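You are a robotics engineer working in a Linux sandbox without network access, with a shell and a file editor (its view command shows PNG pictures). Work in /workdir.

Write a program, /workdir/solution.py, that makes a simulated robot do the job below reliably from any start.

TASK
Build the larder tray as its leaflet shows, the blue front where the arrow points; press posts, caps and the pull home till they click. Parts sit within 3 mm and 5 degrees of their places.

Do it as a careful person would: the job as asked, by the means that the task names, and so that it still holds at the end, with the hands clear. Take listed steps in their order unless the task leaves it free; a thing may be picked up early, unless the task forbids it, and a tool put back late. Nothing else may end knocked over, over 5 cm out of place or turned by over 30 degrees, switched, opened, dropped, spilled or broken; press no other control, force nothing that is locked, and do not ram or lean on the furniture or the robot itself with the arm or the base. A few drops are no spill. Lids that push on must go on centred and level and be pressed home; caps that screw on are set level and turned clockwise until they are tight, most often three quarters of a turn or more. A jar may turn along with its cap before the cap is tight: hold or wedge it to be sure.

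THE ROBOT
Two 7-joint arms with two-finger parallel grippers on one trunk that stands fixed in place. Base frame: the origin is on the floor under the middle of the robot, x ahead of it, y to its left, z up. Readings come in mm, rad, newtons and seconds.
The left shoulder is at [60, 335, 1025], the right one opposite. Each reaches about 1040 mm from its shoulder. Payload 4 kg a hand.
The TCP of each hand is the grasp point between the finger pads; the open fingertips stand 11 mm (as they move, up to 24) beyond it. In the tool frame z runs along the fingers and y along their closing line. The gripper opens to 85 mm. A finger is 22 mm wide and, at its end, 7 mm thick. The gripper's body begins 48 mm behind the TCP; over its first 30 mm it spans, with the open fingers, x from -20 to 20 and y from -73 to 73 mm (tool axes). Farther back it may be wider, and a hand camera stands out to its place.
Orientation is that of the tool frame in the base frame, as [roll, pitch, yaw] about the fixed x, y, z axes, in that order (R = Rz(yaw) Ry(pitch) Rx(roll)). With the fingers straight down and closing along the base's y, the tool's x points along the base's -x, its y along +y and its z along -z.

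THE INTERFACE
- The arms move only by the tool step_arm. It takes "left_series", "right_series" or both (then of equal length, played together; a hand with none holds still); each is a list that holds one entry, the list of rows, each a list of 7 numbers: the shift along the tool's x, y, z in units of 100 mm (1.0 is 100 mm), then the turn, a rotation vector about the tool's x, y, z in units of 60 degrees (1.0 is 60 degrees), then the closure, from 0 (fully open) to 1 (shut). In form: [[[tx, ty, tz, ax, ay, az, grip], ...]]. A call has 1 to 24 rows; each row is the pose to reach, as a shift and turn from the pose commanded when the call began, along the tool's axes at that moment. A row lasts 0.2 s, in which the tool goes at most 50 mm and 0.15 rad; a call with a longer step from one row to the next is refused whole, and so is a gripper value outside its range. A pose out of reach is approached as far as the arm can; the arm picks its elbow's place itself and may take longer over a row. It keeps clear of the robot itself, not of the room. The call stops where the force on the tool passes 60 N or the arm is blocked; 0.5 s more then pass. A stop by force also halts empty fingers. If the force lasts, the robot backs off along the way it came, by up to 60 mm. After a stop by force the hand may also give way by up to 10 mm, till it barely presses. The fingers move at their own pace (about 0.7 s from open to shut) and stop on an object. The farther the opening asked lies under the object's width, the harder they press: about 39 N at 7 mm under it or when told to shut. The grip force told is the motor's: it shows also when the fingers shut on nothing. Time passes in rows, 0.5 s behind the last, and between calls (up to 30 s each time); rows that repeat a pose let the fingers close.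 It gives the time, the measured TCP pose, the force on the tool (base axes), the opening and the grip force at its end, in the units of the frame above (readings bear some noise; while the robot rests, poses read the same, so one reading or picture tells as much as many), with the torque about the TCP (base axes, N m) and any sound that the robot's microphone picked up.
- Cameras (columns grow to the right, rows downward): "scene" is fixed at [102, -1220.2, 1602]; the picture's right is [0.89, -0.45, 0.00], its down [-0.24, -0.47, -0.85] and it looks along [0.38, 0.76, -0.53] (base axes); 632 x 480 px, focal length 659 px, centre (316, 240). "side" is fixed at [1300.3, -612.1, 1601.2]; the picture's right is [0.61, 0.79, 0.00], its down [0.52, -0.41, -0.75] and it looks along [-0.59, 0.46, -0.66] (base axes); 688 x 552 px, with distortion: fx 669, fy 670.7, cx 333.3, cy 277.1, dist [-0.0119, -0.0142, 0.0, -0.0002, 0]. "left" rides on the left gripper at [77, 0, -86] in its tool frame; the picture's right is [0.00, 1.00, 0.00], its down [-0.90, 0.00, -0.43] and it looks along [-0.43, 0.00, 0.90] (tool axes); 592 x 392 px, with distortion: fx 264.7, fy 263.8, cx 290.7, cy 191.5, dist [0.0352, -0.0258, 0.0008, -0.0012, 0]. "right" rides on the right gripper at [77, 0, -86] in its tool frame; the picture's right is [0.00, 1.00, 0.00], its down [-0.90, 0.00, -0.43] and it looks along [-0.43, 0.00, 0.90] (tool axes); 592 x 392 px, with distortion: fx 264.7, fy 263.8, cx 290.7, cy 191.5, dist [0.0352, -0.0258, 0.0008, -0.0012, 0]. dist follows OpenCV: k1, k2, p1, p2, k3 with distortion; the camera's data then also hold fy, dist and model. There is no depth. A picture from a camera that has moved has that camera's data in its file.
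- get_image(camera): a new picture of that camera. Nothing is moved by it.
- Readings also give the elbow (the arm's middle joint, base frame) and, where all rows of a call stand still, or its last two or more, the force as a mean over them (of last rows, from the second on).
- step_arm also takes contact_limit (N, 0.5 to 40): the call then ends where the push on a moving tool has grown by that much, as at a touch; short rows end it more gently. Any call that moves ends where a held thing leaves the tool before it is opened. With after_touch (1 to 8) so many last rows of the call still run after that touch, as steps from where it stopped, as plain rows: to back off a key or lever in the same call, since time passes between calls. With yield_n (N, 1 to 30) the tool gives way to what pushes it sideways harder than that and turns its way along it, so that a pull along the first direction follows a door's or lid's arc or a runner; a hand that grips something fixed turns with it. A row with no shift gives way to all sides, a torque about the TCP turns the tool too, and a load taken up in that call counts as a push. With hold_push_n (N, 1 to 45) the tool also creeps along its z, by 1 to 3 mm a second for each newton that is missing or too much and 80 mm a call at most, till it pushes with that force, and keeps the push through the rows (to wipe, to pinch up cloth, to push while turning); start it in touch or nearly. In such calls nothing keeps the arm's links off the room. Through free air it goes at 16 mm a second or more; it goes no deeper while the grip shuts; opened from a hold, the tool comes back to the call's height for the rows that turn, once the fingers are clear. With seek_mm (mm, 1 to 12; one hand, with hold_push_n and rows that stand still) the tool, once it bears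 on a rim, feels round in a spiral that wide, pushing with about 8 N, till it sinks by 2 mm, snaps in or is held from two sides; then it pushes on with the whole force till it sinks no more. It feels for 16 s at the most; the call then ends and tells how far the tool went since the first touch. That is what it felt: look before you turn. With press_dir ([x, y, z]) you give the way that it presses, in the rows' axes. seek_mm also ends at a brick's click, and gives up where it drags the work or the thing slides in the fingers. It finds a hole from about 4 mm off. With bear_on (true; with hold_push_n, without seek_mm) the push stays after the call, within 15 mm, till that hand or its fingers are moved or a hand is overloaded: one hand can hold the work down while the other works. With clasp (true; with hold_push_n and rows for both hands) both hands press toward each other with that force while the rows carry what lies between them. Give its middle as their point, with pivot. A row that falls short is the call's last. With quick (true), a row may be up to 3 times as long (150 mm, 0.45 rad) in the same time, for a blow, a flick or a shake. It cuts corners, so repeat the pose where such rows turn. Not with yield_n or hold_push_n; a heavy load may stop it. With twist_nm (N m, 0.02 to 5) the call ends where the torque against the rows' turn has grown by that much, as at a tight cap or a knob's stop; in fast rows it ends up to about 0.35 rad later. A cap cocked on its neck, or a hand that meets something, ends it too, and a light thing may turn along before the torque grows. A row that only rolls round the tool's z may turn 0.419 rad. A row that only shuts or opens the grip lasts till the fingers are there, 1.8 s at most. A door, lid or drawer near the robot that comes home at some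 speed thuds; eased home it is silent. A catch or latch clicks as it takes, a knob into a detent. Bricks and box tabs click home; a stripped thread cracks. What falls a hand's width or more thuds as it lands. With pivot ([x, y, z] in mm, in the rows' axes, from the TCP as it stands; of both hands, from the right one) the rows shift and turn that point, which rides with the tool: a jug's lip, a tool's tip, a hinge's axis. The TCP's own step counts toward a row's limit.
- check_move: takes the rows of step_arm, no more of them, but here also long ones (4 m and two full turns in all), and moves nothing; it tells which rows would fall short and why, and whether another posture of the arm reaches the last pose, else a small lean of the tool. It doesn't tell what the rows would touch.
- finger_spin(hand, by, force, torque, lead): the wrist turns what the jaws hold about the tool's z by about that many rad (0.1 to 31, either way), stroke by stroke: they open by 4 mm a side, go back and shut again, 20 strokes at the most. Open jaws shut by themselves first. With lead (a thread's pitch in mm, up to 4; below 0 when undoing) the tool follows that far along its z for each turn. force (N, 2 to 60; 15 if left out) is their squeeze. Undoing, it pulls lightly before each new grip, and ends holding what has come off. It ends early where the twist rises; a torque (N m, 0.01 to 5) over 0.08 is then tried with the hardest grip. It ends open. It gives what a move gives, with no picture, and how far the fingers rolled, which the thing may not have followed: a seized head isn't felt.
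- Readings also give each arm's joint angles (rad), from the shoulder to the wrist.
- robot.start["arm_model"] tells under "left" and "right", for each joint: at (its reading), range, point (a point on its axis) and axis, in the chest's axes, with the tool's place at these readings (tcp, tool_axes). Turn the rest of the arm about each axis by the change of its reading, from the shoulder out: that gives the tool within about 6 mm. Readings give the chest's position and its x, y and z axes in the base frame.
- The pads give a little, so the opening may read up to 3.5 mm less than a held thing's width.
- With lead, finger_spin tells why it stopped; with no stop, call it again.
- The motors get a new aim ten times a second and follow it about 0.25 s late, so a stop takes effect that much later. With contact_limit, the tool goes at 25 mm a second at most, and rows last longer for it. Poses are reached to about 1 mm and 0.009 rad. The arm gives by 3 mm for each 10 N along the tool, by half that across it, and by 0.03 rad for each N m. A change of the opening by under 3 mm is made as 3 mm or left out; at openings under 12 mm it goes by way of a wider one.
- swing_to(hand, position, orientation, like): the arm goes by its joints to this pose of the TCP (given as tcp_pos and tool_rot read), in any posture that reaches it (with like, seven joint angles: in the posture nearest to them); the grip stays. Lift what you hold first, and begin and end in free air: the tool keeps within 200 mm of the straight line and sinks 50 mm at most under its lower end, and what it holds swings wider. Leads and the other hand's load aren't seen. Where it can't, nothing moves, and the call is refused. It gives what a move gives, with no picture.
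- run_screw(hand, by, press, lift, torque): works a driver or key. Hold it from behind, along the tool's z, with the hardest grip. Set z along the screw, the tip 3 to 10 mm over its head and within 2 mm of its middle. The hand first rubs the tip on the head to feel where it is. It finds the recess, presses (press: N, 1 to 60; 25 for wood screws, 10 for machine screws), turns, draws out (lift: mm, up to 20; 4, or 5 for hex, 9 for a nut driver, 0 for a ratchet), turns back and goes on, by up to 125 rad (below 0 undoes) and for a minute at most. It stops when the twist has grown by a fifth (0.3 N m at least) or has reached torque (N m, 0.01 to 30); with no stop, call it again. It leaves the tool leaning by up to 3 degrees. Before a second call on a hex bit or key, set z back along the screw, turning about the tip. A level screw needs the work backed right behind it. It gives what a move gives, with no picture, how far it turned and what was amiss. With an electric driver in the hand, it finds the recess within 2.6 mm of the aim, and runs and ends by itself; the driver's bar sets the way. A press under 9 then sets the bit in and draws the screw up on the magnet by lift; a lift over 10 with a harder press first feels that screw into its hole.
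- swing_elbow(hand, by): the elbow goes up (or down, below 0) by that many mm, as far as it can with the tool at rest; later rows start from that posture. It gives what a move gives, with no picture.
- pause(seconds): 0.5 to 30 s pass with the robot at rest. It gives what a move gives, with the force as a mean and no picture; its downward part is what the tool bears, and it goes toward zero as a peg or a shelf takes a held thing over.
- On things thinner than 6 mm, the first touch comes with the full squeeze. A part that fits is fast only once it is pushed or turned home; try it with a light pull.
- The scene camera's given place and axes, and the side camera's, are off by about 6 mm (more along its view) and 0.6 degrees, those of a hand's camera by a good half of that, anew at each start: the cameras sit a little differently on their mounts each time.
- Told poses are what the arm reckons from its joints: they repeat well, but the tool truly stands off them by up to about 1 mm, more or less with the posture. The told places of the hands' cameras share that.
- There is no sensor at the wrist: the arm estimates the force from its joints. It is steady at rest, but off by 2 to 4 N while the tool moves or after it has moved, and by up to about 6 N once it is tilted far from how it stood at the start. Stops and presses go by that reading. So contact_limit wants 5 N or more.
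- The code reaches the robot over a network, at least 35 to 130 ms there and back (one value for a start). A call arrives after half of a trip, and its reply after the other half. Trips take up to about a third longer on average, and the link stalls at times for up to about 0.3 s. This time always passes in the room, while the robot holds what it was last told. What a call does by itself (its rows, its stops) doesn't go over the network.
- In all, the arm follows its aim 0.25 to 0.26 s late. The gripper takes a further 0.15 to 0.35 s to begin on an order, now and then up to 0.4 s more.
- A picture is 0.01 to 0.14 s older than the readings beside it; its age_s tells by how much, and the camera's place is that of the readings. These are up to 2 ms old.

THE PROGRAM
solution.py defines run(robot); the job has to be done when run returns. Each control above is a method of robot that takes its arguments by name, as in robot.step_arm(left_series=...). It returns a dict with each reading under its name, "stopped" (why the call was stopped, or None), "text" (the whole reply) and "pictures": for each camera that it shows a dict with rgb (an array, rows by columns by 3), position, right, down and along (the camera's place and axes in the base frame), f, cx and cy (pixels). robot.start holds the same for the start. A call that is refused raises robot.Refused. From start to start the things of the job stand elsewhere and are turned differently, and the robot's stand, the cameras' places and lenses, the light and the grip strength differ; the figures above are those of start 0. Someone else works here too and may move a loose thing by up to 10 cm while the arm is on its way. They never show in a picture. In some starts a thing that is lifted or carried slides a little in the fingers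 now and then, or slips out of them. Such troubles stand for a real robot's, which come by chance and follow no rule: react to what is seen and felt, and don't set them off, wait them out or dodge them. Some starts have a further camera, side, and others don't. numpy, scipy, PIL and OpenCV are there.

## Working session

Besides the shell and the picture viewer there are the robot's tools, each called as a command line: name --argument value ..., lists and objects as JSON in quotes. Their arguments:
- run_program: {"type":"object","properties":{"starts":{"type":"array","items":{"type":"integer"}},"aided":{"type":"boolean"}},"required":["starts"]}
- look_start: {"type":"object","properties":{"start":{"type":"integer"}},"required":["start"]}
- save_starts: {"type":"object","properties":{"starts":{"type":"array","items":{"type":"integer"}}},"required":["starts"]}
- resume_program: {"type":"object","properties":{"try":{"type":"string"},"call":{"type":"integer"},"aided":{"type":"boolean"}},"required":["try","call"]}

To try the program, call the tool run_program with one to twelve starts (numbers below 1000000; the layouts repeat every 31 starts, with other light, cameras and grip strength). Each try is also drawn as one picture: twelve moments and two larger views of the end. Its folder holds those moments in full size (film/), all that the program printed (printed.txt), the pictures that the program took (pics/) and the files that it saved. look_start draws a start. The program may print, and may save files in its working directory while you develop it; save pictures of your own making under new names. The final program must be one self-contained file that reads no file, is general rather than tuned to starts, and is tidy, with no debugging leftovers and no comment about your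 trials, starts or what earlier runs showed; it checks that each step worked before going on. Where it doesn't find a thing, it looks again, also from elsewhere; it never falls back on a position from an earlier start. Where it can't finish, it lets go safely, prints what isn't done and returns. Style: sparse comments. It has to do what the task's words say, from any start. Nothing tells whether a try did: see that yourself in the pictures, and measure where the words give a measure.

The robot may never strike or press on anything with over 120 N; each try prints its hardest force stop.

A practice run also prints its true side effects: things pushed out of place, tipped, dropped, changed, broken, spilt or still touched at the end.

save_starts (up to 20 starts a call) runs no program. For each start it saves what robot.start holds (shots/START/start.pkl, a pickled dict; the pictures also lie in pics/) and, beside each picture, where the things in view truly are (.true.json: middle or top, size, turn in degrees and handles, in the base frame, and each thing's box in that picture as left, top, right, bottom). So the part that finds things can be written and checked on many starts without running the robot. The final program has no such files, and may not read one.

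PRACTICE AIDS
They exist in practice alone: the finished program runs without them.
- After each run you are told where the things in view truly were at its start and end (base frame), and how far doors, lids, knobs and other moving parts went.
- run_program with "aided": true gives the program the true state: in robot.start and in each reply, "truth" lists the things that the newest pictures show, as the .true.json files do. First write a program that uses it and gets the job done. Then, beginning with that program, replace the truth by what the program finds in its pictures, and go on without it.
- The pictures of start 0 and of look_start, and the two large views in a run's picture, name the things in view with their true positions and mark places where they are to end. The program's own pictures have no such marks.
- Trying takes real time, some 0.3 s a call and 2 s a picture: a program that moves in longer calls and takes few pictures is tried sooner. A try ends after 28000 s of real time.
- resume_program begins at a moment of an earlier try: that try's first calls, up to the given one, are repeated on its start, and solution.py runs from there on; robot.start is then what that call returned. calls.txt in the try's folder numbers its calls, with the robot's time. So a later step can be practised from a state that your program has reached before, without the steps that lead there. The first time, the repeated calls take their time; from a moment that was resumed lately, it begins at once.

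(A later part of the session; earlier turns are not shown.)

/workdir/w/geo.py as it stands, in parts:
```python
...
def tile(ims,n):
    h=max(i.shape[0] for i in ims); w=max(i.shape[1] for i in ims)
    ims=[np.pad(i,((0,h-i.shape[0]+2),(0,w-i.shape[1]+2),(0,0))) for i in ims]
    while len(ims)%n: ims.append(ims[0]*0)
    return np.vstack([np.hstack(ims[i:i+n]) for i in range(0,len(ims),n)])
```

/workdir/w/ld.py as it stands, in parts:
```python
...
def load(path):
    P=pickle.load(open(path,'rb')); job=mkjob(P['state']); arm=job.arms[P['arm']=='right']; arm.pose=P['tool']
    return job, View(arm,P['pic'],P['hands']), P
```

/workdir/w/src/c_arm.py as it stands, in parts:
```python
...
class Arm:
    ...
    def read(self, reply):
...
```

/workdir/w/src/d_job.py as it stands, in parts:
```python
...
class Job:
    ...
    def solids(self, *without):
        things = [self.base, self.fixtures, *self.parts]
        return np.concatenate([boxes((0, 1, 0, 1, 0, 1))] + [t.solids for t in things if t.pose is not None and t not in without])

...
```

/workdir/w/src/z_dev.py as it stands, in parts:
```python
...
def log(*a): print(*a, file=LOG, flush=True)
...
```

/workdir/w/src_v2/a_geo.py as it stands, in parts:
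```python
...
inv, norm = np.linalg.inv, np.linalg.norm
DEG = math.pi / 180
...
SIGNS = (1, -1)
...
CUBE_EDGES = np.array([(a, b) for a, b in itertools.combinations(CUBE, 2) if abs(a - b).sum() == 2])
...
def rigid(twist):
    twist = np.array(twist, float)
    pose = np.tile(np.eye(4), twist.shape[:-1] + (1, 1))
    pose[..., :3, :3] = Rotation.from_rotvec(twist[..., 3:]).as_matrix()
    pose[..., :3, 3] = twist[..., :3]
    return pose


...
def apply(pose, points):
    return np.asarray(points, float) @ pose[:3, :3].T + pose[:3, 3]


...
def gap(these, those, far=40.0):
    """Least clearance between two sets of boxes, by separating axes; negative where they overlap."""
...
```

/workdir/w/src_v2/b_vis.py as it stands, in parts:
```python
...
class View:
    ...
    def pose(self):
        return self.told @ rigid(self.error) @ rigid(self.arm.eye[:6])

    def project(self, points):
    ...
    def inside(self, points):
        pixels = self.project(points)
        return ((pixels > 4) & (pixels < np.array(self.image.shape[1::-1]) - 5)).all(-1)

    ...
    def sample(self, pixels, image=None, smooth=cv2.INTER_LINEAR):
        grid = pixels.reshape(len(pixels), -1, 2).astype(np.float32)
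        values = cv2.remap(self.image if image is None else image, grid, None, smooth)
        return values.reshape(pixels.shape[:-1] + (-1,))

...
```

```bash
cd /workdir; cat w/src/z_dev.py; echo ------; cat w/ld.py; echo ------; cat w/p_grip.py; echo ------; cat w/t22.py; echo -----; cat w/t23.py; echo ----; cat w/drop.py
```

```text
# ======================= dev harness =======================
import pickle, os, time, json, traceback
np.set_printoptions(precision=2, suppress=True, linewidth=200)
LOG = open('log.txt', 'w')
def log(*a): print(*a, file=LOG, flush=True)
def say(*a): log(*a); print(*a, flush=True)
class Spy:
    def __init__(s, robot):
        s.r, s.start, s.Refused, s.n, s.truth, s.t = robot, robot.start, robot.Refused, 0, robot.start.get('truth'), robot.start['t']
        s.log = open('moves.txt', 'w'); s.busy = 0
    def __getattr__(s, name):
        f = getattr(s.r, name)
        def call(**kw):
            t0 = time.time(); r = f(**kw); s.busy += time.time() - t0; s.n += 1; s.truth = r.get('truth', s.truth); s.t = r.get('t', s.t)
            ex = ' | '.join(l for l in r['text'].split('\n') if not l.startswith(('left_', 'right_', 'chest', 't:', 'head pan')) and 'joints allow' not in l and l.strip()) if name != 'get_image' else ''
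            if name == 'check_move':
                if 'every row' not in r['text']: log(f'   [{s.n}] check: {r["text"][:300]}')
                return r
            for h in ('left', 'right'):
                if h + '_series' in kw or kw.get('hand') == h:
                    print(s.n, s.t, name, h[0], len(kw.get(h + '_series', [[]])[0]), 'p', r[h + '_tcp_pos'], 'f', r[h + '_ft_force'], 'w', r[h + '_opening'], r[h + '_finger_force'], 'q', np.array(r[h + '_joint angles']), 'e', np.round(r[h + '_elbow']).astype(int), ex[:300], file=s.log, flush=True)
            if ex and 'stops so far' not in ex[:14]: (log if ex == 'heard: snap' else say)(f'   [{s.n}] {ex[:200]}')
            return r
        return call
def true_of(part):
    if not SPY.truth or part.pose is None: return ''
    c = part.centre; t = min(SPY.truth, key=lambda t: norm(c - t['centre']))
    return f"true{np.array(t['centre']) - c} yaw {t['yaw']} tilt {t.get('tilt')}" if norm(c - t['centre']) < 25 else ''
NPIC = [0]
_adjust = adjust
LAST = {}
def adjust(*a, **k):
    r = _adjust(*a, **k); LAST.update(r); return r
def dump(job, views, things, tag):
    ims = []
    for v in views:
        im = cv2.resize(v.image.astype(np.uint8), None, fx=2, fy=2, interpolation=cv2.INTER_CUBIC)
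        for th in things:
            if th.pose is None: continue
            P, _ = v.visible(th, job.solids(th))
            if len(P):
                for u in v.project(apply(th.pose, P)): cv2.circle(im, (int(round(u[0] * 2 + .5)), int(round(u[1] * 2 + .5))), 1, (255, 0, 0) if th is things[0] else (0, 255, 0), -1)
        ims.append(im)
    cv2.imwrite(f'v{SPY.n:04d}_{tag}.jpg'.replace(' ', ''), np.hstack(ims)[..., ::-1], [cv2.IMWRITE_JPEG_QUALITY, 85])
def snapshot(job):
    return {'things': [(t.pose, t.seat, t.done) for t in [job.base, job.fixtures, *job.parts]],
            'arms': [(a.eye, a.aim, a.closure, job.parts.index(a.load) if a.load else None, a.hold) for a in job.arms]}
def restore(job, S):
    for t, v in zip([job.base, job.fixtures, *job.parts], S['things']): t.pose, t.done = v[0], v[2]
    for t, v in zip(job.parts, S['things'][2:]): t.seat = v[1]
    if CFG.get('relay'): job.lay_out()
    for a, v in zip(job.arms, S['arms']):
        a.eye, a.aim, a.closure, k, a.hold = v; a.load = None if k is None else job.parts[k]
_look = Job.look
def look(self, arm):
    v = _look(self, arm)
    pickle.dump({'pic': v.lens, 'arm': arm.name, 'hands': v.hands, 'tool': arm.pose, 'state': snapshot(self), 'truth': SPY.truth}, open(f'p{SPY.n:04d}.pkl', 'wb'))
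    return v
Job.look = look
_fit = Job.fit
def fit(self, views, part, *a, **k):
    before = part.pose; ok = _fit(self, views, part, *a, **k)
    seat = min((self.base.pose @ g for _, g in self.seats(part)), key=lambda s: apart(s, part.pose)[1]); U = spread(1, 1, 1, 1, 1, 1)
    e = between(seat, part.pose) / U
    m = between(before, part.pose) / U
    (say if norm(m[:3]) > 4.5 or norm(m[3:]) > 3 or LAST.get(part, 0) < 0.6 else log)(f'  fit[{SPY.n}] t={SPY.t:.0f} {part.name} q={LAST.get(part, 0):.2f}/{LAST.get(self.base, 0):.2f} moved{between(before, part.pose) / U}', f'seat{e}' if norm(e[:2]) < 30 else '', true_of(part))
    dump(self, views, [part, *self.tray()[0]], part.name)
    return ok
Job.fit = fit
_pick = Job.pick
_plan = Job.plan
def plan(self, part, *a):
    t = time.time(); P = _plan(self, part, *a)
    if P.arm:
        tool = part.pose @ P.approach
        log(f'  plan {part.name}: {P.arm.name} cost {P.cost:.0f} pitch {math.acos(-P.grip[2, 2]) / DEG:.0f} dir {tool[:3, 2]} tcp {P.grip[:3, 3]} roll {apart(P.grip, P.approach)[1]:.0f} strain {np.array(P.arm.strain(tool)).round()} goal {P.goal[:3, 3]} ({time.time() - t:.1f}s)')
    else: log(f'  plan {part.name}: none')
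    return P
Job.plan = plan
_locate = Job.locate_cap
def locate_cap(self, spot):
    n = SPY.n; pose = _locate(self, spot); B = inv(self.base.pose); q = [v for k, v in LAST.items() if k.name == 'cap'][-1:]
    (say if pose is None else log)(f'  cap[{n}-{SPY.n}] spot {apply(B, spot).round()} q {np.array(q)}', None if pose is None else f'{apply(B @ pose, [0, 0, 6])} up {pose[:3, 2]} {true_of(Thing("c", CAP, pose))}')
    return pose
Job.locate_cap = locate_cap
def keep(job, tag):
    pickle.dump(snapshot(job), open(f's{SPY.n:04d}.pkl', 'wb')); log(f'== {tag} call {SPY.n} t={SPY.t} real={time.time() - T0:.0f} robot={SPY.busy:.0f}')
_mount = Job.mount
class Halt(BaseException): pass
def mount(self, part):
    if part.done or part.name in CFG.get('skip', []): part.done = part.done or None; return
    keep(self, part.name)
    if part.name == CFG.get('stop'): raise Halt
    _mount(self, part)
Job.mount = mount
_recover = Job.recover
def recover(self):
    keep(self, 'setback')
    if CFG.get('halt'): raise Halt
    _recover(self)
Job.recover = recover
def _init(self, *a):
    Exception.__init__(self, *a); say('  setback at call', SPY.n); log(*a, ' < '.join(f.name for f in traceback.extract_stack()[-2:-9:-1]))
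Setback.__init__ = _init
_build = Job.build
def build(self):
    try: _build(self)
    except Setback: raise
    except Exception: say(traceback.format_exc()[-900:]); raise
Job.build = build
_calibrate = Job.calibrate
def calibrate(job):
    if SPY.start['t'] > 0:
        restore(job, pickle.load(open(CFG['state'], 'rb'))); SPY.n = CFG.get('n') or int(CFG['state'][-8:-4])
        P = pickle.load(open('/workdir/shots/0/start.pkl', 'rb'))['pictures']
        for a in job.arms: job.last_view[a] = View(a, P[a.name], None)
        Job.sort_panels = Job.clear_caps = lambda s: None
    else:
        _calibrate(job); log(job.base.pose[:3, 3], heading(job.base.pose), [a.eye[:3] for a in job.arms])
Job.calibrate = calibrate
_run = run
def run(robot):
    global SPY, T0
    T0 = time.time(); SPY = Spy(robot)
    try: _run(SPY)
    except Halt: say('halted')
    say('end', SPY.n, round(time.time() - T0))
------
import pickle,sys,glob,os,time
for f in sorted(glob.glob('/workdir/w/src/[a-y]_*.py')): exec(compile(open(f).read(),f,'exec'))
np.set_printoptions(precision=2, suppress=True, linewidth=200)
class FakeRobot:
    def __init__(s,n=0): s.start=pickle.load(open(f'/workdir/shots/{n}/start.pkl','rb'))
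def mkjob(S,n=0):
    job=Job(FakeRobot(n))
    for t, v in zip([job.base, job.fixtures, *job.parts], S['things']): t.pose, t.done = v[0], v[2]
    for a, v in zip(job.arms, S['arms']):
        a.eye, a.aim, a.closure, k, a.hold = v; a.load = None if k is None else job.parts[k]
    return job
def load(path):
    P=pickle.load(open(path,'rb')); job=mkjob(P['state']); arm=job.arms[P['arm']=='right']; arm.pose=P['tool']
    return job, View(arm,P['pic'],P['hands']), P
------
exec(open("/workdir/w/t22.py").read().rsplit("\nif __name__",1)[0])
@dataclass(eq=False)
class Grip:
    cost: float
    pose: np.ndarray
    approach: np.ndarray
    width: float
    opening: float
PAD = np.array([(x, 0, -z) for x in np.linspace(-10, 10, 11) for z in np.r_[0.5:8, 9:37:2]])
PAD_AREA = np.where(PAD[:, Z] > -8, 2, 4)
def within(points, solids):
    return np.any([abs(apply(back, points)).max(-1) < 1 for back in inv(solids)], 0)
@functools.lru_cache(None)
def odd_grips(kind):
    rng, size, middle, found = np.random.default_rng(0), kind.high - kind.low, (kind.high + kind.low) / 2, []
    while len(found) < 16000:
        axis = rng.choice(np.nonzero(size < 62)[0])
        width, point = size[axis], np.where(np.arange(3) == axis, middle, rng.uniform(kind.low - 1, kind.high + 1))
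        facing = (turn(Z, 90), at(), turn(X, 90))[axis] @ turn(Z, rng.choice((0, 180)))
        tips = at(*point) @ facing @ turn(Y, rng.choice((rng.uniform(0, 360), 90 * rng.integers(4))))
        touch = np.all([within(apply(tips @ at(y=s * (width / 2 - 1)), PAD), kind.solids) for s in SIGNS], 0)
        area = PAD_AREA[touch].sum()
        if area < 60: continue
        patch = tips @ at(*np.average(PAD[touch], 0, PAD_AREA[touch]))
        roll = rng.normal() * (32 if width < 7 else 10) * rng.integers(2)
        pose, opening = tips @ at(z=-tip(width)), round(width + rng.uniform(6, 12) + 0.2 * abs(roll))
        approach = about(patch, turn(X, roll)) @ pose
        if abs(roll) < 50 and min(gap(approach @ hand_solids(opening), kind.solids), gap(pose @ hand_solids(round(width) + 4), kind.solids)) > 1.5:
            lever = norm(patch[:3, 3] - middle)
            found.append(Grip((2000 + 25 * lever) / area + 0.5 * abs(roll) + 0.1 * lever, pose, approach, width, opening))
    return sorted(found, key=lambda grip: grip.cost)
LIFTS = [np.array([x, y, 1]) / norm([x, y, 1]) for x in (0, -0.5, 0.5) for y in (0, -0.5, 0.5)]
def loose(a, tool):
    if not a.reaches(tool): return False
    upward, bend, twist = a.strain(tool)
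    return upward < 75 and bend < 112 and twist < 140
def rescue(job, part):
    world = job.solids(part); best = (math.inf, None, None); n = 0; why = [0] * 5
    sw = lambda l, S: min(gap(at(*l * h) @ S, world, 6) for h in (6, 14, 25, 40, 55, 70))
    graze = [(max(0, -sw(l, part.solids)) * 4 + 3 * (k > 0), l) for k, l in enumerate(LIFTS)]
    for g in odd_grips(part.kind):
        if g.cost > best[0]: break
        tool = part.pose @ g.approach
        if tool[Z, Z] > -0.1: continue
        room = gap(tool @ hand_solids(g.opening), world, 6)
        if room < 0.7: continue
        why[0] += 1
        room = min(room, gap(tool @ hand_solids(round(g.width + 0.25 * (g.opening - g.width))), world, 6), *(gap(tool @ at(z=-b) @ hand_solids(g.opening), world, 6) for b in (15, 35, 60)))
        if room < 0.7: continue
        why[1] += 1
        arms = [a for a in job.arms if loose(a, tool) and a.reaches(tool @ at(z=-60))]
        if not arms: continue
        why[2] += 1
        for price, l in sorted(graze, key=lambda o: o[0]):
            ok = [a for a in arms if a.reaches(at(*l * 70) @ tool)]
            if ok and sw(l, tool @ hand_solids(round(g.width))) > 0:
                for a in ok:
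                    c = g.cost + a.effort(tool) + 2 * max(0, 4 - room) + price
                    if c < best[0]: best = c, a, g
                break
    if best[1] is None: print('   ', part.name, apply(inv(job.base.pose), part.centre).round(), job.base.pose[1, 3], why)
    return best
if __name__ == '__main__':
    ims = []
    for k in [int(a) for a in sys.argv[2:]]:
        t = time.time(); fails = 0; cs = []
        for i, (yc, a, b) in enumerate(D[k]):
            job = scene(yc, k); part = job.parts[k]; part.pose = job.base.pose @ b
            if part.home is not None and max(apart(part.home, b)) < 9 or job.seated(part): continue
            part.pose = at(z=max(0, -gap(part.solids, job.solids(part)))) @ part.pose
            c, arm, g = rescue(job, part); cs.append(c)
            if arm is None:
                fails += 1; im = draw(job, part, b); cv2.putText(im, f'{part.name} {i} {apply(b,(part.kind.low+part.kind.high)/2).round()}', (2, 12), 0, 0.4, (0, 0, 0)); ims.append(im)
        print(part.name, 'fails', fails, 'of', len(cs), 'cost', np.percentile([c for c in cs if c < 1e9], (50, 90)).round(), round(time.time() - t), flush=True)
    while len(ims) % 5: ims.append(ims[0] * 0 + 255)
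    if ims: cv2.imwrite(sys.argv[1], np.vstack([np.hstack(ims[i:i + 5]) for i in range(0, len(ims), 5)]))
------
exec(open("/workdir/w/drop.py").read().rsplit("\nif __name__",1)[0])
D={**pickle.load(open('/workdir/w/dropsA.pkl','rb')),**pickle.load(open('/workdir/w/dropsB.pkl','rb'))}
def draw(job,part,pose,size=(300,200)):
    im=np.full((size[1],size[0],3),255,np.uint8); c=apply(pose,(part.kind.low+part.kind.high)/2)
    R=(turn(X,-50)@turn(Z,75))[:3,:3]
    pr=lambda P:(((P-c)@R.T)[...,:2]*[0.75,-0.75]+np.array(size)/2)
    S=inv(job.base.pose)@job.solids(part)[1:]
    for b in S:
        if abs(b[:3,:3]).max()>300 and abs(b[1,:3]).max()!=447: continue
        for e in pr(apply(b,CUBE_EDGES)): cv2.line(im,tuple(e[0].astype(int)),tuple(e[1].astype(int)),(150,150,150),1)
    for b in pose@part.kind.solids:
        for e in pr(apply(b,CUBE_EDGES)): cv2.line(im,tuple(e[0].astype(int)),tuple(e[1].astype(int)),(0,0,220),1)
    return im
if __name__=='__main__':
  for k in sorted(D):
    job=scene(-30,k); part=job.parts[k]; kind=part.kind; s=[]
    for yc,a,b in D[k]:
        c=apply(b,(kind.low+kind.high)/2)
        if part.home is not None and max(apart(part.home,b))<9: s.append('H'); continue
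        ax=Y if kind.thick==6 else Z if kind in(POST,CAP,PULL) else X
        s.append(f'{c[0]:.0f},{c[1]:.0f},{c[2]:.0f}/{math.degrees(math.acos(min(1,abs(b[2,ax])))):.0f}')
    if k in(0,4,6,7,9,10,11,13,15,17): print(part.name,' '.join(s[:24]))
-----
exec(open('/workdir/w/ld.py').read())
def feat(rgb):
    l=np.log(np.asarray(rgb,float)+8); return np.stack([l[...,0]-l[...,1],l[...,2]-l[...,1],l.mean(-1)],-1)
def surf(kind):
    r=np.random.default_rng(0); P=[]
    for b in kind.solids:
        p=r.uniform(-.8,.8,(150,3)); ax=r.integers(3,size=150); p[np.arange(150),ax]=r.choice((-1,1),150); P.append(apply(b,p))
    return np.concatenate(P)
for run in ['021_start5','023_start102','024_start123','027_start1003','027_start1007','027_start1013']:
    acc={}
    for f in sorted(glob.glob(f'/workdir/runs/{run}/p0*.pkl'))[11::7]:
        job,v,P=load(f)
        if job.base.pose is None: continue
        for t in [job.base,job.fixtures]+job.parts:
            if t.pose is None: continue
            if t is job.fixtures:
                for nm,z,xs,ys in(('board',BOARD_TOP,(-180,140),(-440,440)),('table',TABLE_TOP,(-220,200),(-590,590))):
                    r=np.random.default_rng(0); W=apply(t.pose,np.c_[r.uniform(*xs,900),r.uniform(*ys,900),np.full(900,z+1.)]); ok=v.sees(W,job.solids())
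                    if ok.sum()>30: acc.setdefault((nm,P['arm']),[]).append(np.median(feat(v.colour(W[ok])),0))
                continue
            W=apply(t.pose,surf(t.kind)); ok=v.sees(W,job.solids(t))&~hidden(v.pose[:3,3],W,t.solids,-0.05)
            if ok.sum()>20: acc.setdefault((t.name.rstrip(' 1234'),P['arm']),[]).append(np.median(feat(v.colour(W[ok])),0))
    print(run)
    for arm in('left','right'):
        w=np.median(acc['base',arm],0); s=f'  {arm[0]} white{w} sd{np.std(acc["base",arm],0)} '
        for nm in ['board','table','post','cross divider','side pane','back panel','front panel','rail','cap','pull']:
            if (nm,arm) in acc and arm=='right' : s+=f'{nm[:5]}{(np.median(acc[nm,arm],0)-w).round(2).tolist()} '.replace(', ',' ').replace('0.','.')
        print(s)
----
exec(open('/workdir/w/ld.py').read())
from scipy import ndimage
RES=2.0; LO=np.array([-300,-640,-50.]); HI=np.array([260,640,170.])
def scene(yc,k):
    job=Job(FakeRobot(0)); job.base.pose=at(715,yc,768)
    for p in job.parts[:k]: p.done=True
    job.lay_out()
    spots=[(-150,-300),(-165,-220),(-150,-100),(-160,-400)]
    for p,s in zip([p for p in job.parts if p.kind is CAP],spots):
        if not p.done: p.pose=job.base.pose@at(*s,BOARD_TOP)
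    for a in job.arms: a.aim=a.pose=a.park; a.elbow=a.elbow_for(a.park); a.opening=85
    return job
def sdf_of(job,part):
    S=inv(job.base.pose)@job.solids(part)[1:]
    shape=((HI-LO)/RES).astype(int)+1; D=np.full(shape,10,np.float32)
    for i,b in enumerate(S):
        c=b[:3,3].copy(); h=abs(b[:3,:3]).sum(1)
        if h[1]>800: c[0]=137.5; h[0]=362.5; h[1]=598
        a=np.clip(((c-h-10-LO)/RES).astype(int),0,shape); e=np.clip(((c+h+10-LO)/RES).astype(int)+2,0,shape)
        q=[(abs(LO[j]+RES*np.arange(a[j],e[j])-c[j])-h[j]).astype(np.float32) for j in range(3)]
        qx,qy,qz=q[0][:,None,None],q[1][None,:,None],q[2][None,None,:]
        d=np.sqrt(np.maximum(qx,0)**2+np.maximum(qy,0)**2+np.maximum(qz,0)**2)+np.minimum(np.maximum(np.maximum(qx,qy),qz),0)
        sl=tuple(slice(x,y) for x,y in zip(a,e)); D[sl]=np.minimum(D[sl],d)
    return D
def spheres(kind):
    out=[]; r=2.5 if kind is not PULL else 1.2
    for b in kind.solids:
        c=b[:3,3]; h=np.maximum(abs(b[:3,:3]).sum(1)-r,0)
        ax=[np.linspace(-x,x,1 if x<1 else max(2,int(2*x/7)+2)) for x in h]
        g=np.stack(np.meshgrid(*ax,indexing='ij'),-1).reshape(-1,3)
        out.append(g+c)
    return np.concatenate(out),r
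def simulate(D,kind,poses,vels,T=1.3,dt=4e-4,mu=0.6):
    P,r=spheres(kind); com=P.mean(0); P=P-com
    I=(np.eye(3)*((P**2).sum(1).mean()+r*r)-P.T@P/len(P)); Ii=inv(I)
    R=poses[:,:3,:3].copy(); x=poses[:,:3,3]+R@com; v=vels.copy(); n=len(x)
    w=np.random.default_rng(1).normal(size=(n,3))*0.7; top=np.array(D.shape)-2
    for s in range(int(T/dt)):
        if s%8==0:
            W=np.einsum('nij,pj->npi',R,P)+x[:,None]
            g=np.clip(np.rint((W-LO)/RES).astype(int),0,top); bi,pi=np.nonzero(D[g[...,0],g[...,1],g[...,2]]<r+6)
        rr=np.einsum('kij,kj->ki',R[bi],P[pi]); u=np.clip((rr+x[bi]-LO)/RES,0,top); g=u.astype(int); f=u-g
        C=np.stack([D[g[:,0]+a,g[:,1]+b,g[:,2]+c] for a in(0,1) for b in(0,1) for c in(0,1)],1).reshape(-1,2,2,2)
        wx,wy,wz=[np.stack([1-f[:,j],f[:,j]],1) for j in range(3)]
        Cz=(C*wz[:,None,None]).sum(3); Cyz=(Cz*wy[:,None]).sum(2); d=r-(Cyz*wx).sum(1); m=d>0
        F=np.zeros((n,3)); Tq=np.zeros((n,3))
        if m.any():
            N=np.stack([Cyz[m,1]-Cyz[m,0],((Cz[m,:,1]-Cz[m,:,0])*wx[m]).sum(1),(((C[m,:,:,1]-C[m,:,:,0])*wy[m,None]).sum(2)*wx[m]).sum(1)],1)
            N/=norm(N,axis=1,keepdims=True)+1e-9; b=bi[m]; q=rr[m]; cnt=np.bincount(b,minlength=n)[b]
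            vp=v[b]+np.cross(w[b],q); vn=(vp*N).sum(1); vt=vp-vn[:,None]*N
            fn=np.maximum(1.2e5*d[m]-450*vn,0)/cnt; sp=norm(vt,axis=1)+1e-9
            ft=np.minimum(mu*fn,600*sp/cnt); Fp=fn[:,None]*N-vt*(ft/sp)[:,None]; Tp=np.cross(q,Fp)
            for j in range(3): F[:,j]=np.bincount(b,Fp[:,j],n); Tq[:,j]=np.bincount(b,Tp[:,j],n)
        v+=dt*(F+[0,0,-9810]); wl=np.einsum('nji,nj->ni',R,w)
        w+=dt*np.einsum('nij,nj->ni',R,(np.einsum('nji,nj->ni',R,Tq)-np.cross(wl,wl@I))@Ii)
        gone=x[:,2]<-45; v[gone]=0; w[gone]=0
        x+=dt*v; R=Rotation.from_rotvec(w*dt).as_matrix()@R
    out=np.tile(np.eye(4),(n,1,1)); out[:,:3,:3]=R; out[:,:3,3]=x-R@com
    return out
def carry(job,part):
    pl=job.plan(part,job.seats(part)); arm=pl.arm
    t0=part.pose@pl.approach; arm.aim=arm.pose=at(z=28)@t0; arm.load=part; arm.hold=inv(pl.grip); arm.opening=part.kind.thick
    goal=over_seat(arm,part.kind,job.base.pose@pl.goal,arm.hold,part.kind.gates[0]+HOVER)
    path=steps(t0,arm.aim,7,9)+job.route(arm,goal); arm.load=None
    return [inv(job.base.pose)@p@inv(pl.grip) for p in [t0]+path]
if __name__=='__main__':
    rng=np.random.default_rng(0); out={}
    for k in [int(a) for a in sys.argv[2:]]:
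        poses=[];vels=[];meta=[]
        for yc in (-130,-30,70):
            job=scene(yc,k); part=job.parts[k]; path=carry(job,part)
            for t in np.linspace(1.5,len(path)-1.01,12):
                i=int(t); st=between(path[i],path[i+1]); poses.append(path[i]@rigid(st*(t-i))); vels.append((path[i+1][:3,3]-path[i][:3,3])/0.2); meta.append(yc)
        t=time.time(); end=simulate(sdf_of(job,part),part.kind,np.array(poses),np.array(vels))
        out[k]=list(zip(meta,poses,end)); print(k,part.name,round(time.time()-t),flush=True)
        pickle.dump(out,open(sys.argv[1],'wb'))
```

```bash
cd /workdir; ls runs; ls runs/027_start1007 | head -50; ls runs/027_start1007 | wc -l; cat runs/027_start1007/printed.txt | tail -20
```

```text
003_start4
004_start4
005_start5
006_start0
007_start0
008_start0
009_start0
010_start0
011_start0
012_start0
013_start0
014_start0
015_start20
015_start21
015_start5
015_start9
016_start9
017_start9
018_start20
018_start30
018_start5
018_start9
019_start5
020_start20
020_start30
020_start4
020_start5
020_start9
021_start5
022_start5
023_start102
024_start123
025_start102
026_start102
027_start1003
027_start1007
027_start1013
028_start0
calls.txt
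film
film.png
log.txt
moves.txt
p0007.pkl
p0010.pkl
p0013.pkl
p0016.pkl
p0019.pkl
p0024.pkl
p0027.pkl
p0030.pkl
p0033.pkl
p0039.pkl
p0042.pkl
p0045.pkl
p0048.pkl
p0051.pkl
p0054.pkl
p0057.pkl
p0060.pkl
p0063.pkl
p0066.pkl
p0069.pkl
p0072.pkl
p0075.pkl
p0078.pkl
p0085.pkl
p0096.pkl
p0097.pkl
p0101.pkl
p0102.pkl
p0106.pkl
p0107.pkl
p0127.pkl
p0139.pkl
p0140.pkl
p0144.pkl
p0145.pkl
p0149.pkl
p0150.pkl
p0154.pkl
p0155.pkl
p0169.pkl
p0180.pkl
p0181.pkl
p0185.pkl
p0186.pkl
p0190.pkl
136
Setback: cross divider 1 is lost
  fit[329] t=464 cross divider 1 q=0.59/0.92 moved[-0.  0.  0.  0. -0. -0.] seat[ 0.11  0.45 -0.    0.    0.    0.12] 
  fit[335] t=469 cross divider 1 q=0.49/0.83 moved[ 0.  0.  0.  0. -0. -0.]  
  setback at call 335
Setback: cross divider 1 is lost
  fit[346] t=486 cross divider 1 q=0.58/0.91 moved[ 0.  0.  0.  0. -0. -0.] seat[ 0.24  0.46 -0.    0.    0.    0.11] 
  setback at call 352
Setback: cross divider 1 is lost
  fit[363] t=508 cross divider 1 q=0.00/0.93 moved[0. 0. 0. 0. 0. 0.] seat[ 0.3   0.26 -0.    0.    0.    0.1 ] 
  fit[369] t=513 cross divider 1 q=0.53/0.82 moved[-0.  0.  0.  0.  0.  0.]  
  setback at call 369
Setback: cross divider 1 is lost
  fit[380] t=530 cross divider 1 q=0.58/0.91 moved[-0. -0.  0. -0.  0. -0.] seat[ 0.27  0.33 -0.    0.    0.    0.11] 
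  fit[386] t=535 cross divider 1 q=0.93/0.86 moved[ -0.6  -55.19   0.22  -3.34  -0.02  -0.24]  
  setback at call 386
Setback: cross divider 1 cannot be gripped
  setback at call 386
Stopped: too many setbacks in one step
Not done: cross divider 1, cross divider 2, side pane 1, side pane 2, back panel, front panel, rail 1, rail 2, cap 1, cap 2, cap 3, cap 4, pull
end 388 852
```

```bash
cd /workdir; ls runs/027_start1007/p0*.pkl | tail -32 | xargs -n1 basename | tr '\n' ' '; cat > w/t30.py <<'EOF'
exec(open('/workdir/w/ld.py').read())
ims=[load(f)[1].image.astype(np.uint8) for f in sys.argv[1:]]
while len(ims)%3: ims.append(ims[0]*0)
cv2.imwrite('/workdir/w/a.png',np.vstack([np.hstack(ims[i:i+3]) for i in range(0,len(ims),3)])[...,::-1])
EOF
python3 w/t30.py runs/027_start1007/p0{302,305,007,010,075,078}.pkl 2>&1 | tail -1
```

```text
p0229.pkl p0230.pkl p0250.pkl p0262.pkl p0263.pkl p0267.pkl p0268.pkl p0272.pkl p0273.pkl p0281.pkl p0296.pkl p0302.pkl p0307.pkl p0312.pkl p0315.pkl p0318.pkl p0324.pkl p0329.pkl p0332.pkl p0335.pkl p0341.pkl p0346.pkl p0349.pkl p0352.pkl p0358.pkl p0363.pkl p0366.pkl p0369.pkl p0375.pkl p0380.pkl p0383.pkl p0386.pkl FileNotFoundError: [Errno 2] No such file or directory: 'runs/027_start1007/p0305.pkl'
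```

```bash
cd /workdir; python3 w/t30.py runs/027_start1007/p0{296,302,307,312,007,010,033,039,042}.pkl 2>&1 | tail -1
```

```text
(no output)
```

View /workdir/w/a.png

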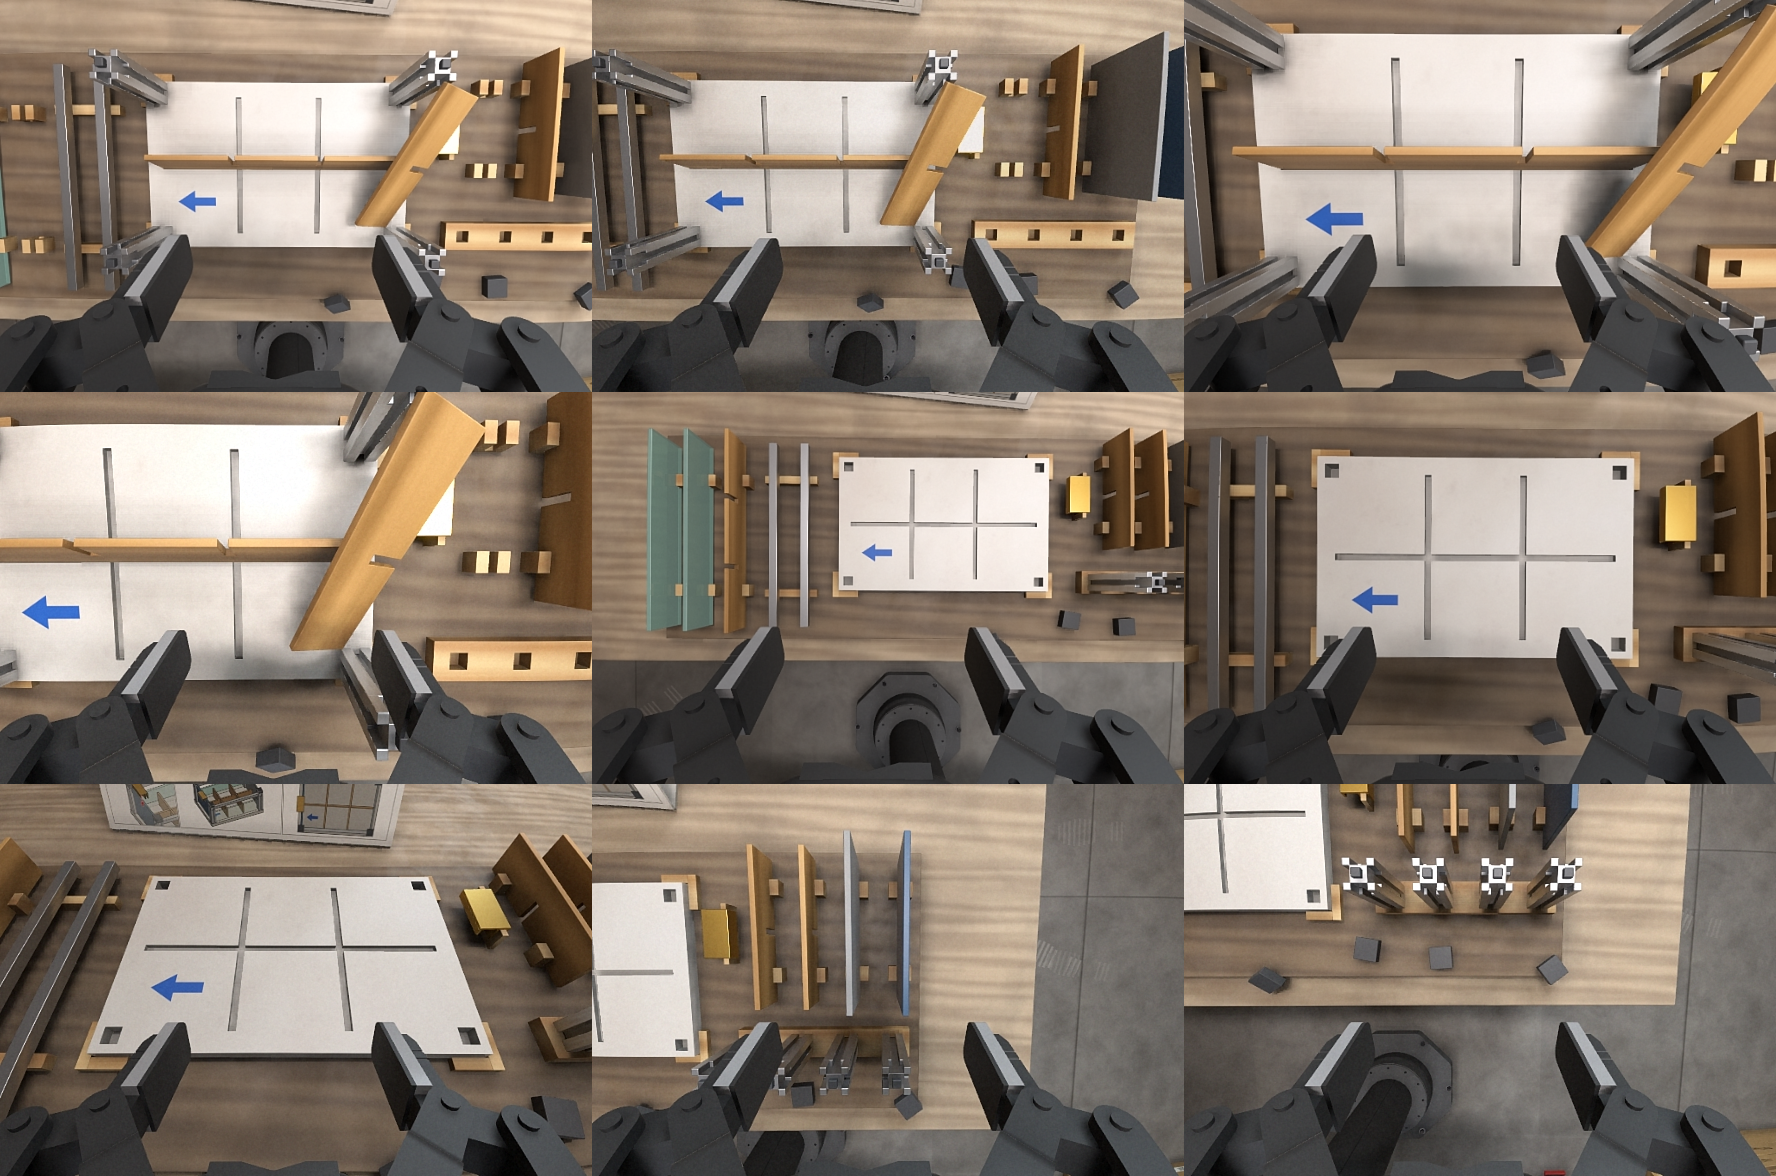

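```bash
cd /workdir; cp -r w/src w/src_v3; cat > w/p_find.py <<'EOF'
exec(open('/workdir/w/ld.py').read())
def reach_of(eye, points, solids, margin=0):
    first = np.full(len(points), np.inf)
    for box, back in zip(solids, inv(solids)):
        size = 1 + margin / norm(box[:3, :3], axis=0)
        start = apply(back, eye)
        ray = apply(back, points) - start
        ray[abs(ray) < 1e-9] = 1e-9
        t0, t1 = (-size - start) / ray, (size - start) / ray
        enter, leave = np.minimum(t0, t1).max(1), np.maximum(t0, t1).min(1)
        first = np.where((enter < leave) & (leave > 0), np.minimum(first, enter), first)
    return first
TINT={'post':(0,0),'long divider':(.2,-.32),'cross divider':(.2,-.32),'side pane':(-.17,-.01),'back panel':(0,0),'front panel':(-.17,.19),'rail':(0,0),'cap':(-.03,.05),'pull':(.23,-.55)}
WOOD=np.array([.095,-.115])
def tints(rgb):
    light = np.log(rgb + 8)
    return np.stack([light[..., 0] - light[..., 1], light[..., 2] - light[..., 1], 0.1 * light.mean(-1)], -1)
F=150; HALF=np.array([165,108])
class Clue:
    def __init__(self, view, tint, world):
        self.back = inv(view.pose)
        u, v = np.meshgrid(*(np.arange(-h, h + 1) / F for h in HALF))
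        points = apply(view.pose, np.dstack([u, v, np.ones_like(u)])); eye = view.pose[:3, 3]
        self.rgb = view.sample(view.project(points), cv2.GaussianBlur(view.image, None, 0.7))
        seen = tints(self.rgb)
        self.depth, label = np.full(u.size, np.inf), np.zeros(u.size, int)
        for k, box in enumerate(world):
            d = reach_of(eye, points.reshape(-1, 3), box[None])
            label[d < self.depth] = k; self.depth = np.minimum(self.depth, d)
        label, self.depth = label.reshape(u.shape), self.depth.reshape(u.shape)
        hands = reach_of(eye, points.reshape(-1, 3), view.hands, 2).reshape(u.shape)
        valid = view.inside(points) & np.isfinite(self.depth) & (hands > self.depth)
        known = np.full(u.shape, np.inf)
        for k in np.unique(label[valid]):
            here = valid & (label == k)
            near = cv2.dilate(here.astype(np.uint8), np.ones((3, 3))) > 0
            known[near] = np.minimum(known[near], norm(seen[near] - np.median(seen[here], 0), axis=1))
        wood = np.median(seen[valid & (label <= 3) & (label >= 2)], 0)
        own = norm(seen[..., :2] - (wood[:2] + tint - WOOD), axis=2)
        known[~valid] = own[~valid]
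        self.map = ((known - own) / (known + own + 0.06)).astype(np.float32)
        self.label = label
    def at(self, points, blur):
        local = points @ self.back[:3, :3].T.astype(np.float32) + self.back[:3, 3].astype(np.float32)
        z = np.maximum(local[..., Z], 20)
        u, v = (np.clip(local[..., c] / z * F + HALF[c] + 0.5, 0, 2 * HALF[c]).astype(int) for c in (0, 1))
        soft = cv2.GaussianBlur(self.map, None, blur)
        return np.where(z < self.depth[v, u] + 2 + 2 * blur, soft[v, u], np.minimum(soft[v, u], 0) * 0), z
def skin(kind, n=150):
    rng = np.random.default_rng(0); half = (kind.high - kind.low) / 2
    areas = 4 * half.prod() / half; pts = []; nrm = []; wts = []
    for axis in range(3):
        m = max(3, int(n / 2 * areas[axis] / areas.sum()))
        for s in SIGNS:
            i = np.arange(m) + .5; q = np.c_[i / m, (i * 0.618) % 1] * 2 - 1
            o = [a for a in np.argsort(-half) if a != axis]
            p = np.zeros((m, 3)); p[:, o] = q; p[:, axis] = s
            pts.append(p * half); nrm.append(np.tile(np.eye(3)[axis] * s, (m, 1))); wts.append(np.full(m, areas[axis] / m))
    return np.concatenate(pts), np.concatenate(nrm) * np.concatenate(wts)[:, None]
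def rate(clues, views, poses, P, N, blur):
    axes, centres = poses[:, :3, :3].astype(np.float32), poses[:, :3, 3].astype(np.float32)
    W = P.astype(np.float32) @ axes.transpose(0, 2, 1) + centres[:, None]; score = 0
    for clue, view in zip(clues, views):
        eye = np.einsum('nji,nj->ni', axes, view.pose[:3, 3] - centres)
        area = np.maximum(eye @ N.T - (P * N).sum(1), 0) / norm(eye, axis=1, keepdims=True)
        score = score + (clue.at(W, blur)[0] * area).sum(1)
    return score / len(views)
def guess_part(views, kind, tint, world, spot, floor):
    rng = np.random.default_rng(0); clues = [Clue(v, tint, world) for v in views]
    half = (kind.high - kind.low) / 2; P, N = skin(kind)
    pts = np.r_[spot[:2], floor] + rng.uniform([-300, -300, 0], [300, 300, 130], (300000, 3))
    sc = sum(c.at(pts, 2)[0] for c in clues)
    anchors = pts[np.argsort(-sc)[:1500]]
    n = 15000
    poses = rigid(np.c_[anchors[rng.integers(len(anchors), size=n)], Rotation.random(n, random_state=0).as_rotvec()]) @ rigid(np.c_[rng.uniform(-1, 1, (n, 3)) * half, np.zeros((n, 3))])
    ang = np.minimum(25, 20 / DEG / norm([half[[1, 2]], half[[0, 2]], half[[0, 1]]], axis=1))
    for size in np.geomspace(1, 0.06, 16):
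        score = rate(clues, views, poses, P, N, 0.5 + 2.5 * size)
        best = poses[np.argsort(-score)[:max(10, int(250 * size))]]
        shake = rigid(rng.normal(size=(2500, 6)) * (rng.random((2500, 6)) < 0.6) * np.r_[np.maximum(6, half / 5), ang * DEG] * size)
        poses = np.concatenate([best, best[rng.integers(len(best), size=2500)] @ shake])
    return poses[0] @ at(*-(kind.low + half)), score.max() / (4 * (half.prod() / half).max()), clues
def overlay(view, clue, thing):
    im = view.image.astype(np.uint8).copy()
    for box in thing.solids:
        for a, b in apply(box, CUBE_EDGES):
            cv2.polylines(im, [view.project(np.linspace(a, b, 8)).round().astype(np.int32)], False, (255, 0, 0), 1)
    m = cv2.resize(clue.map, im.shape[1::-1]); e = np.dstack([128 + 127 * m, 128 - 60 * abs(m), 128 - 127 * m]).astype(np.uint8)
    return np.vstack([im, e])
if __name__ == '__main__':
    L = [load(f'/workdir/runs/027_start1007/p0{n}.pkl') for n in (296, 302, 312)]
    job = L[0][0]; views = [l[1] for l in L]; part = job.parts[5]
    t = time.time(); part.pose, s, clues = guess_part(views, part.kind, np.array(TINT['cross divider']), job.solids(part), apply(job.base.pose, [0, -100, 0]), 740)
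    print(s, time.time() - t, apply(inv(job.base.pose), part.centre), gap(part.solids, job.solids(part)))
    cv2.imwrite('/workdir/w/a.png', np.hstack([overlay(v, c, part) for v, c in zip(views, clues)])[..., ::-1])
EOF
python3 w/p_find.py
```

```text
0.3153902773835339 3.9173026084899902 [  -4.63 -159.18   -2.22] -10.722086598439205
```

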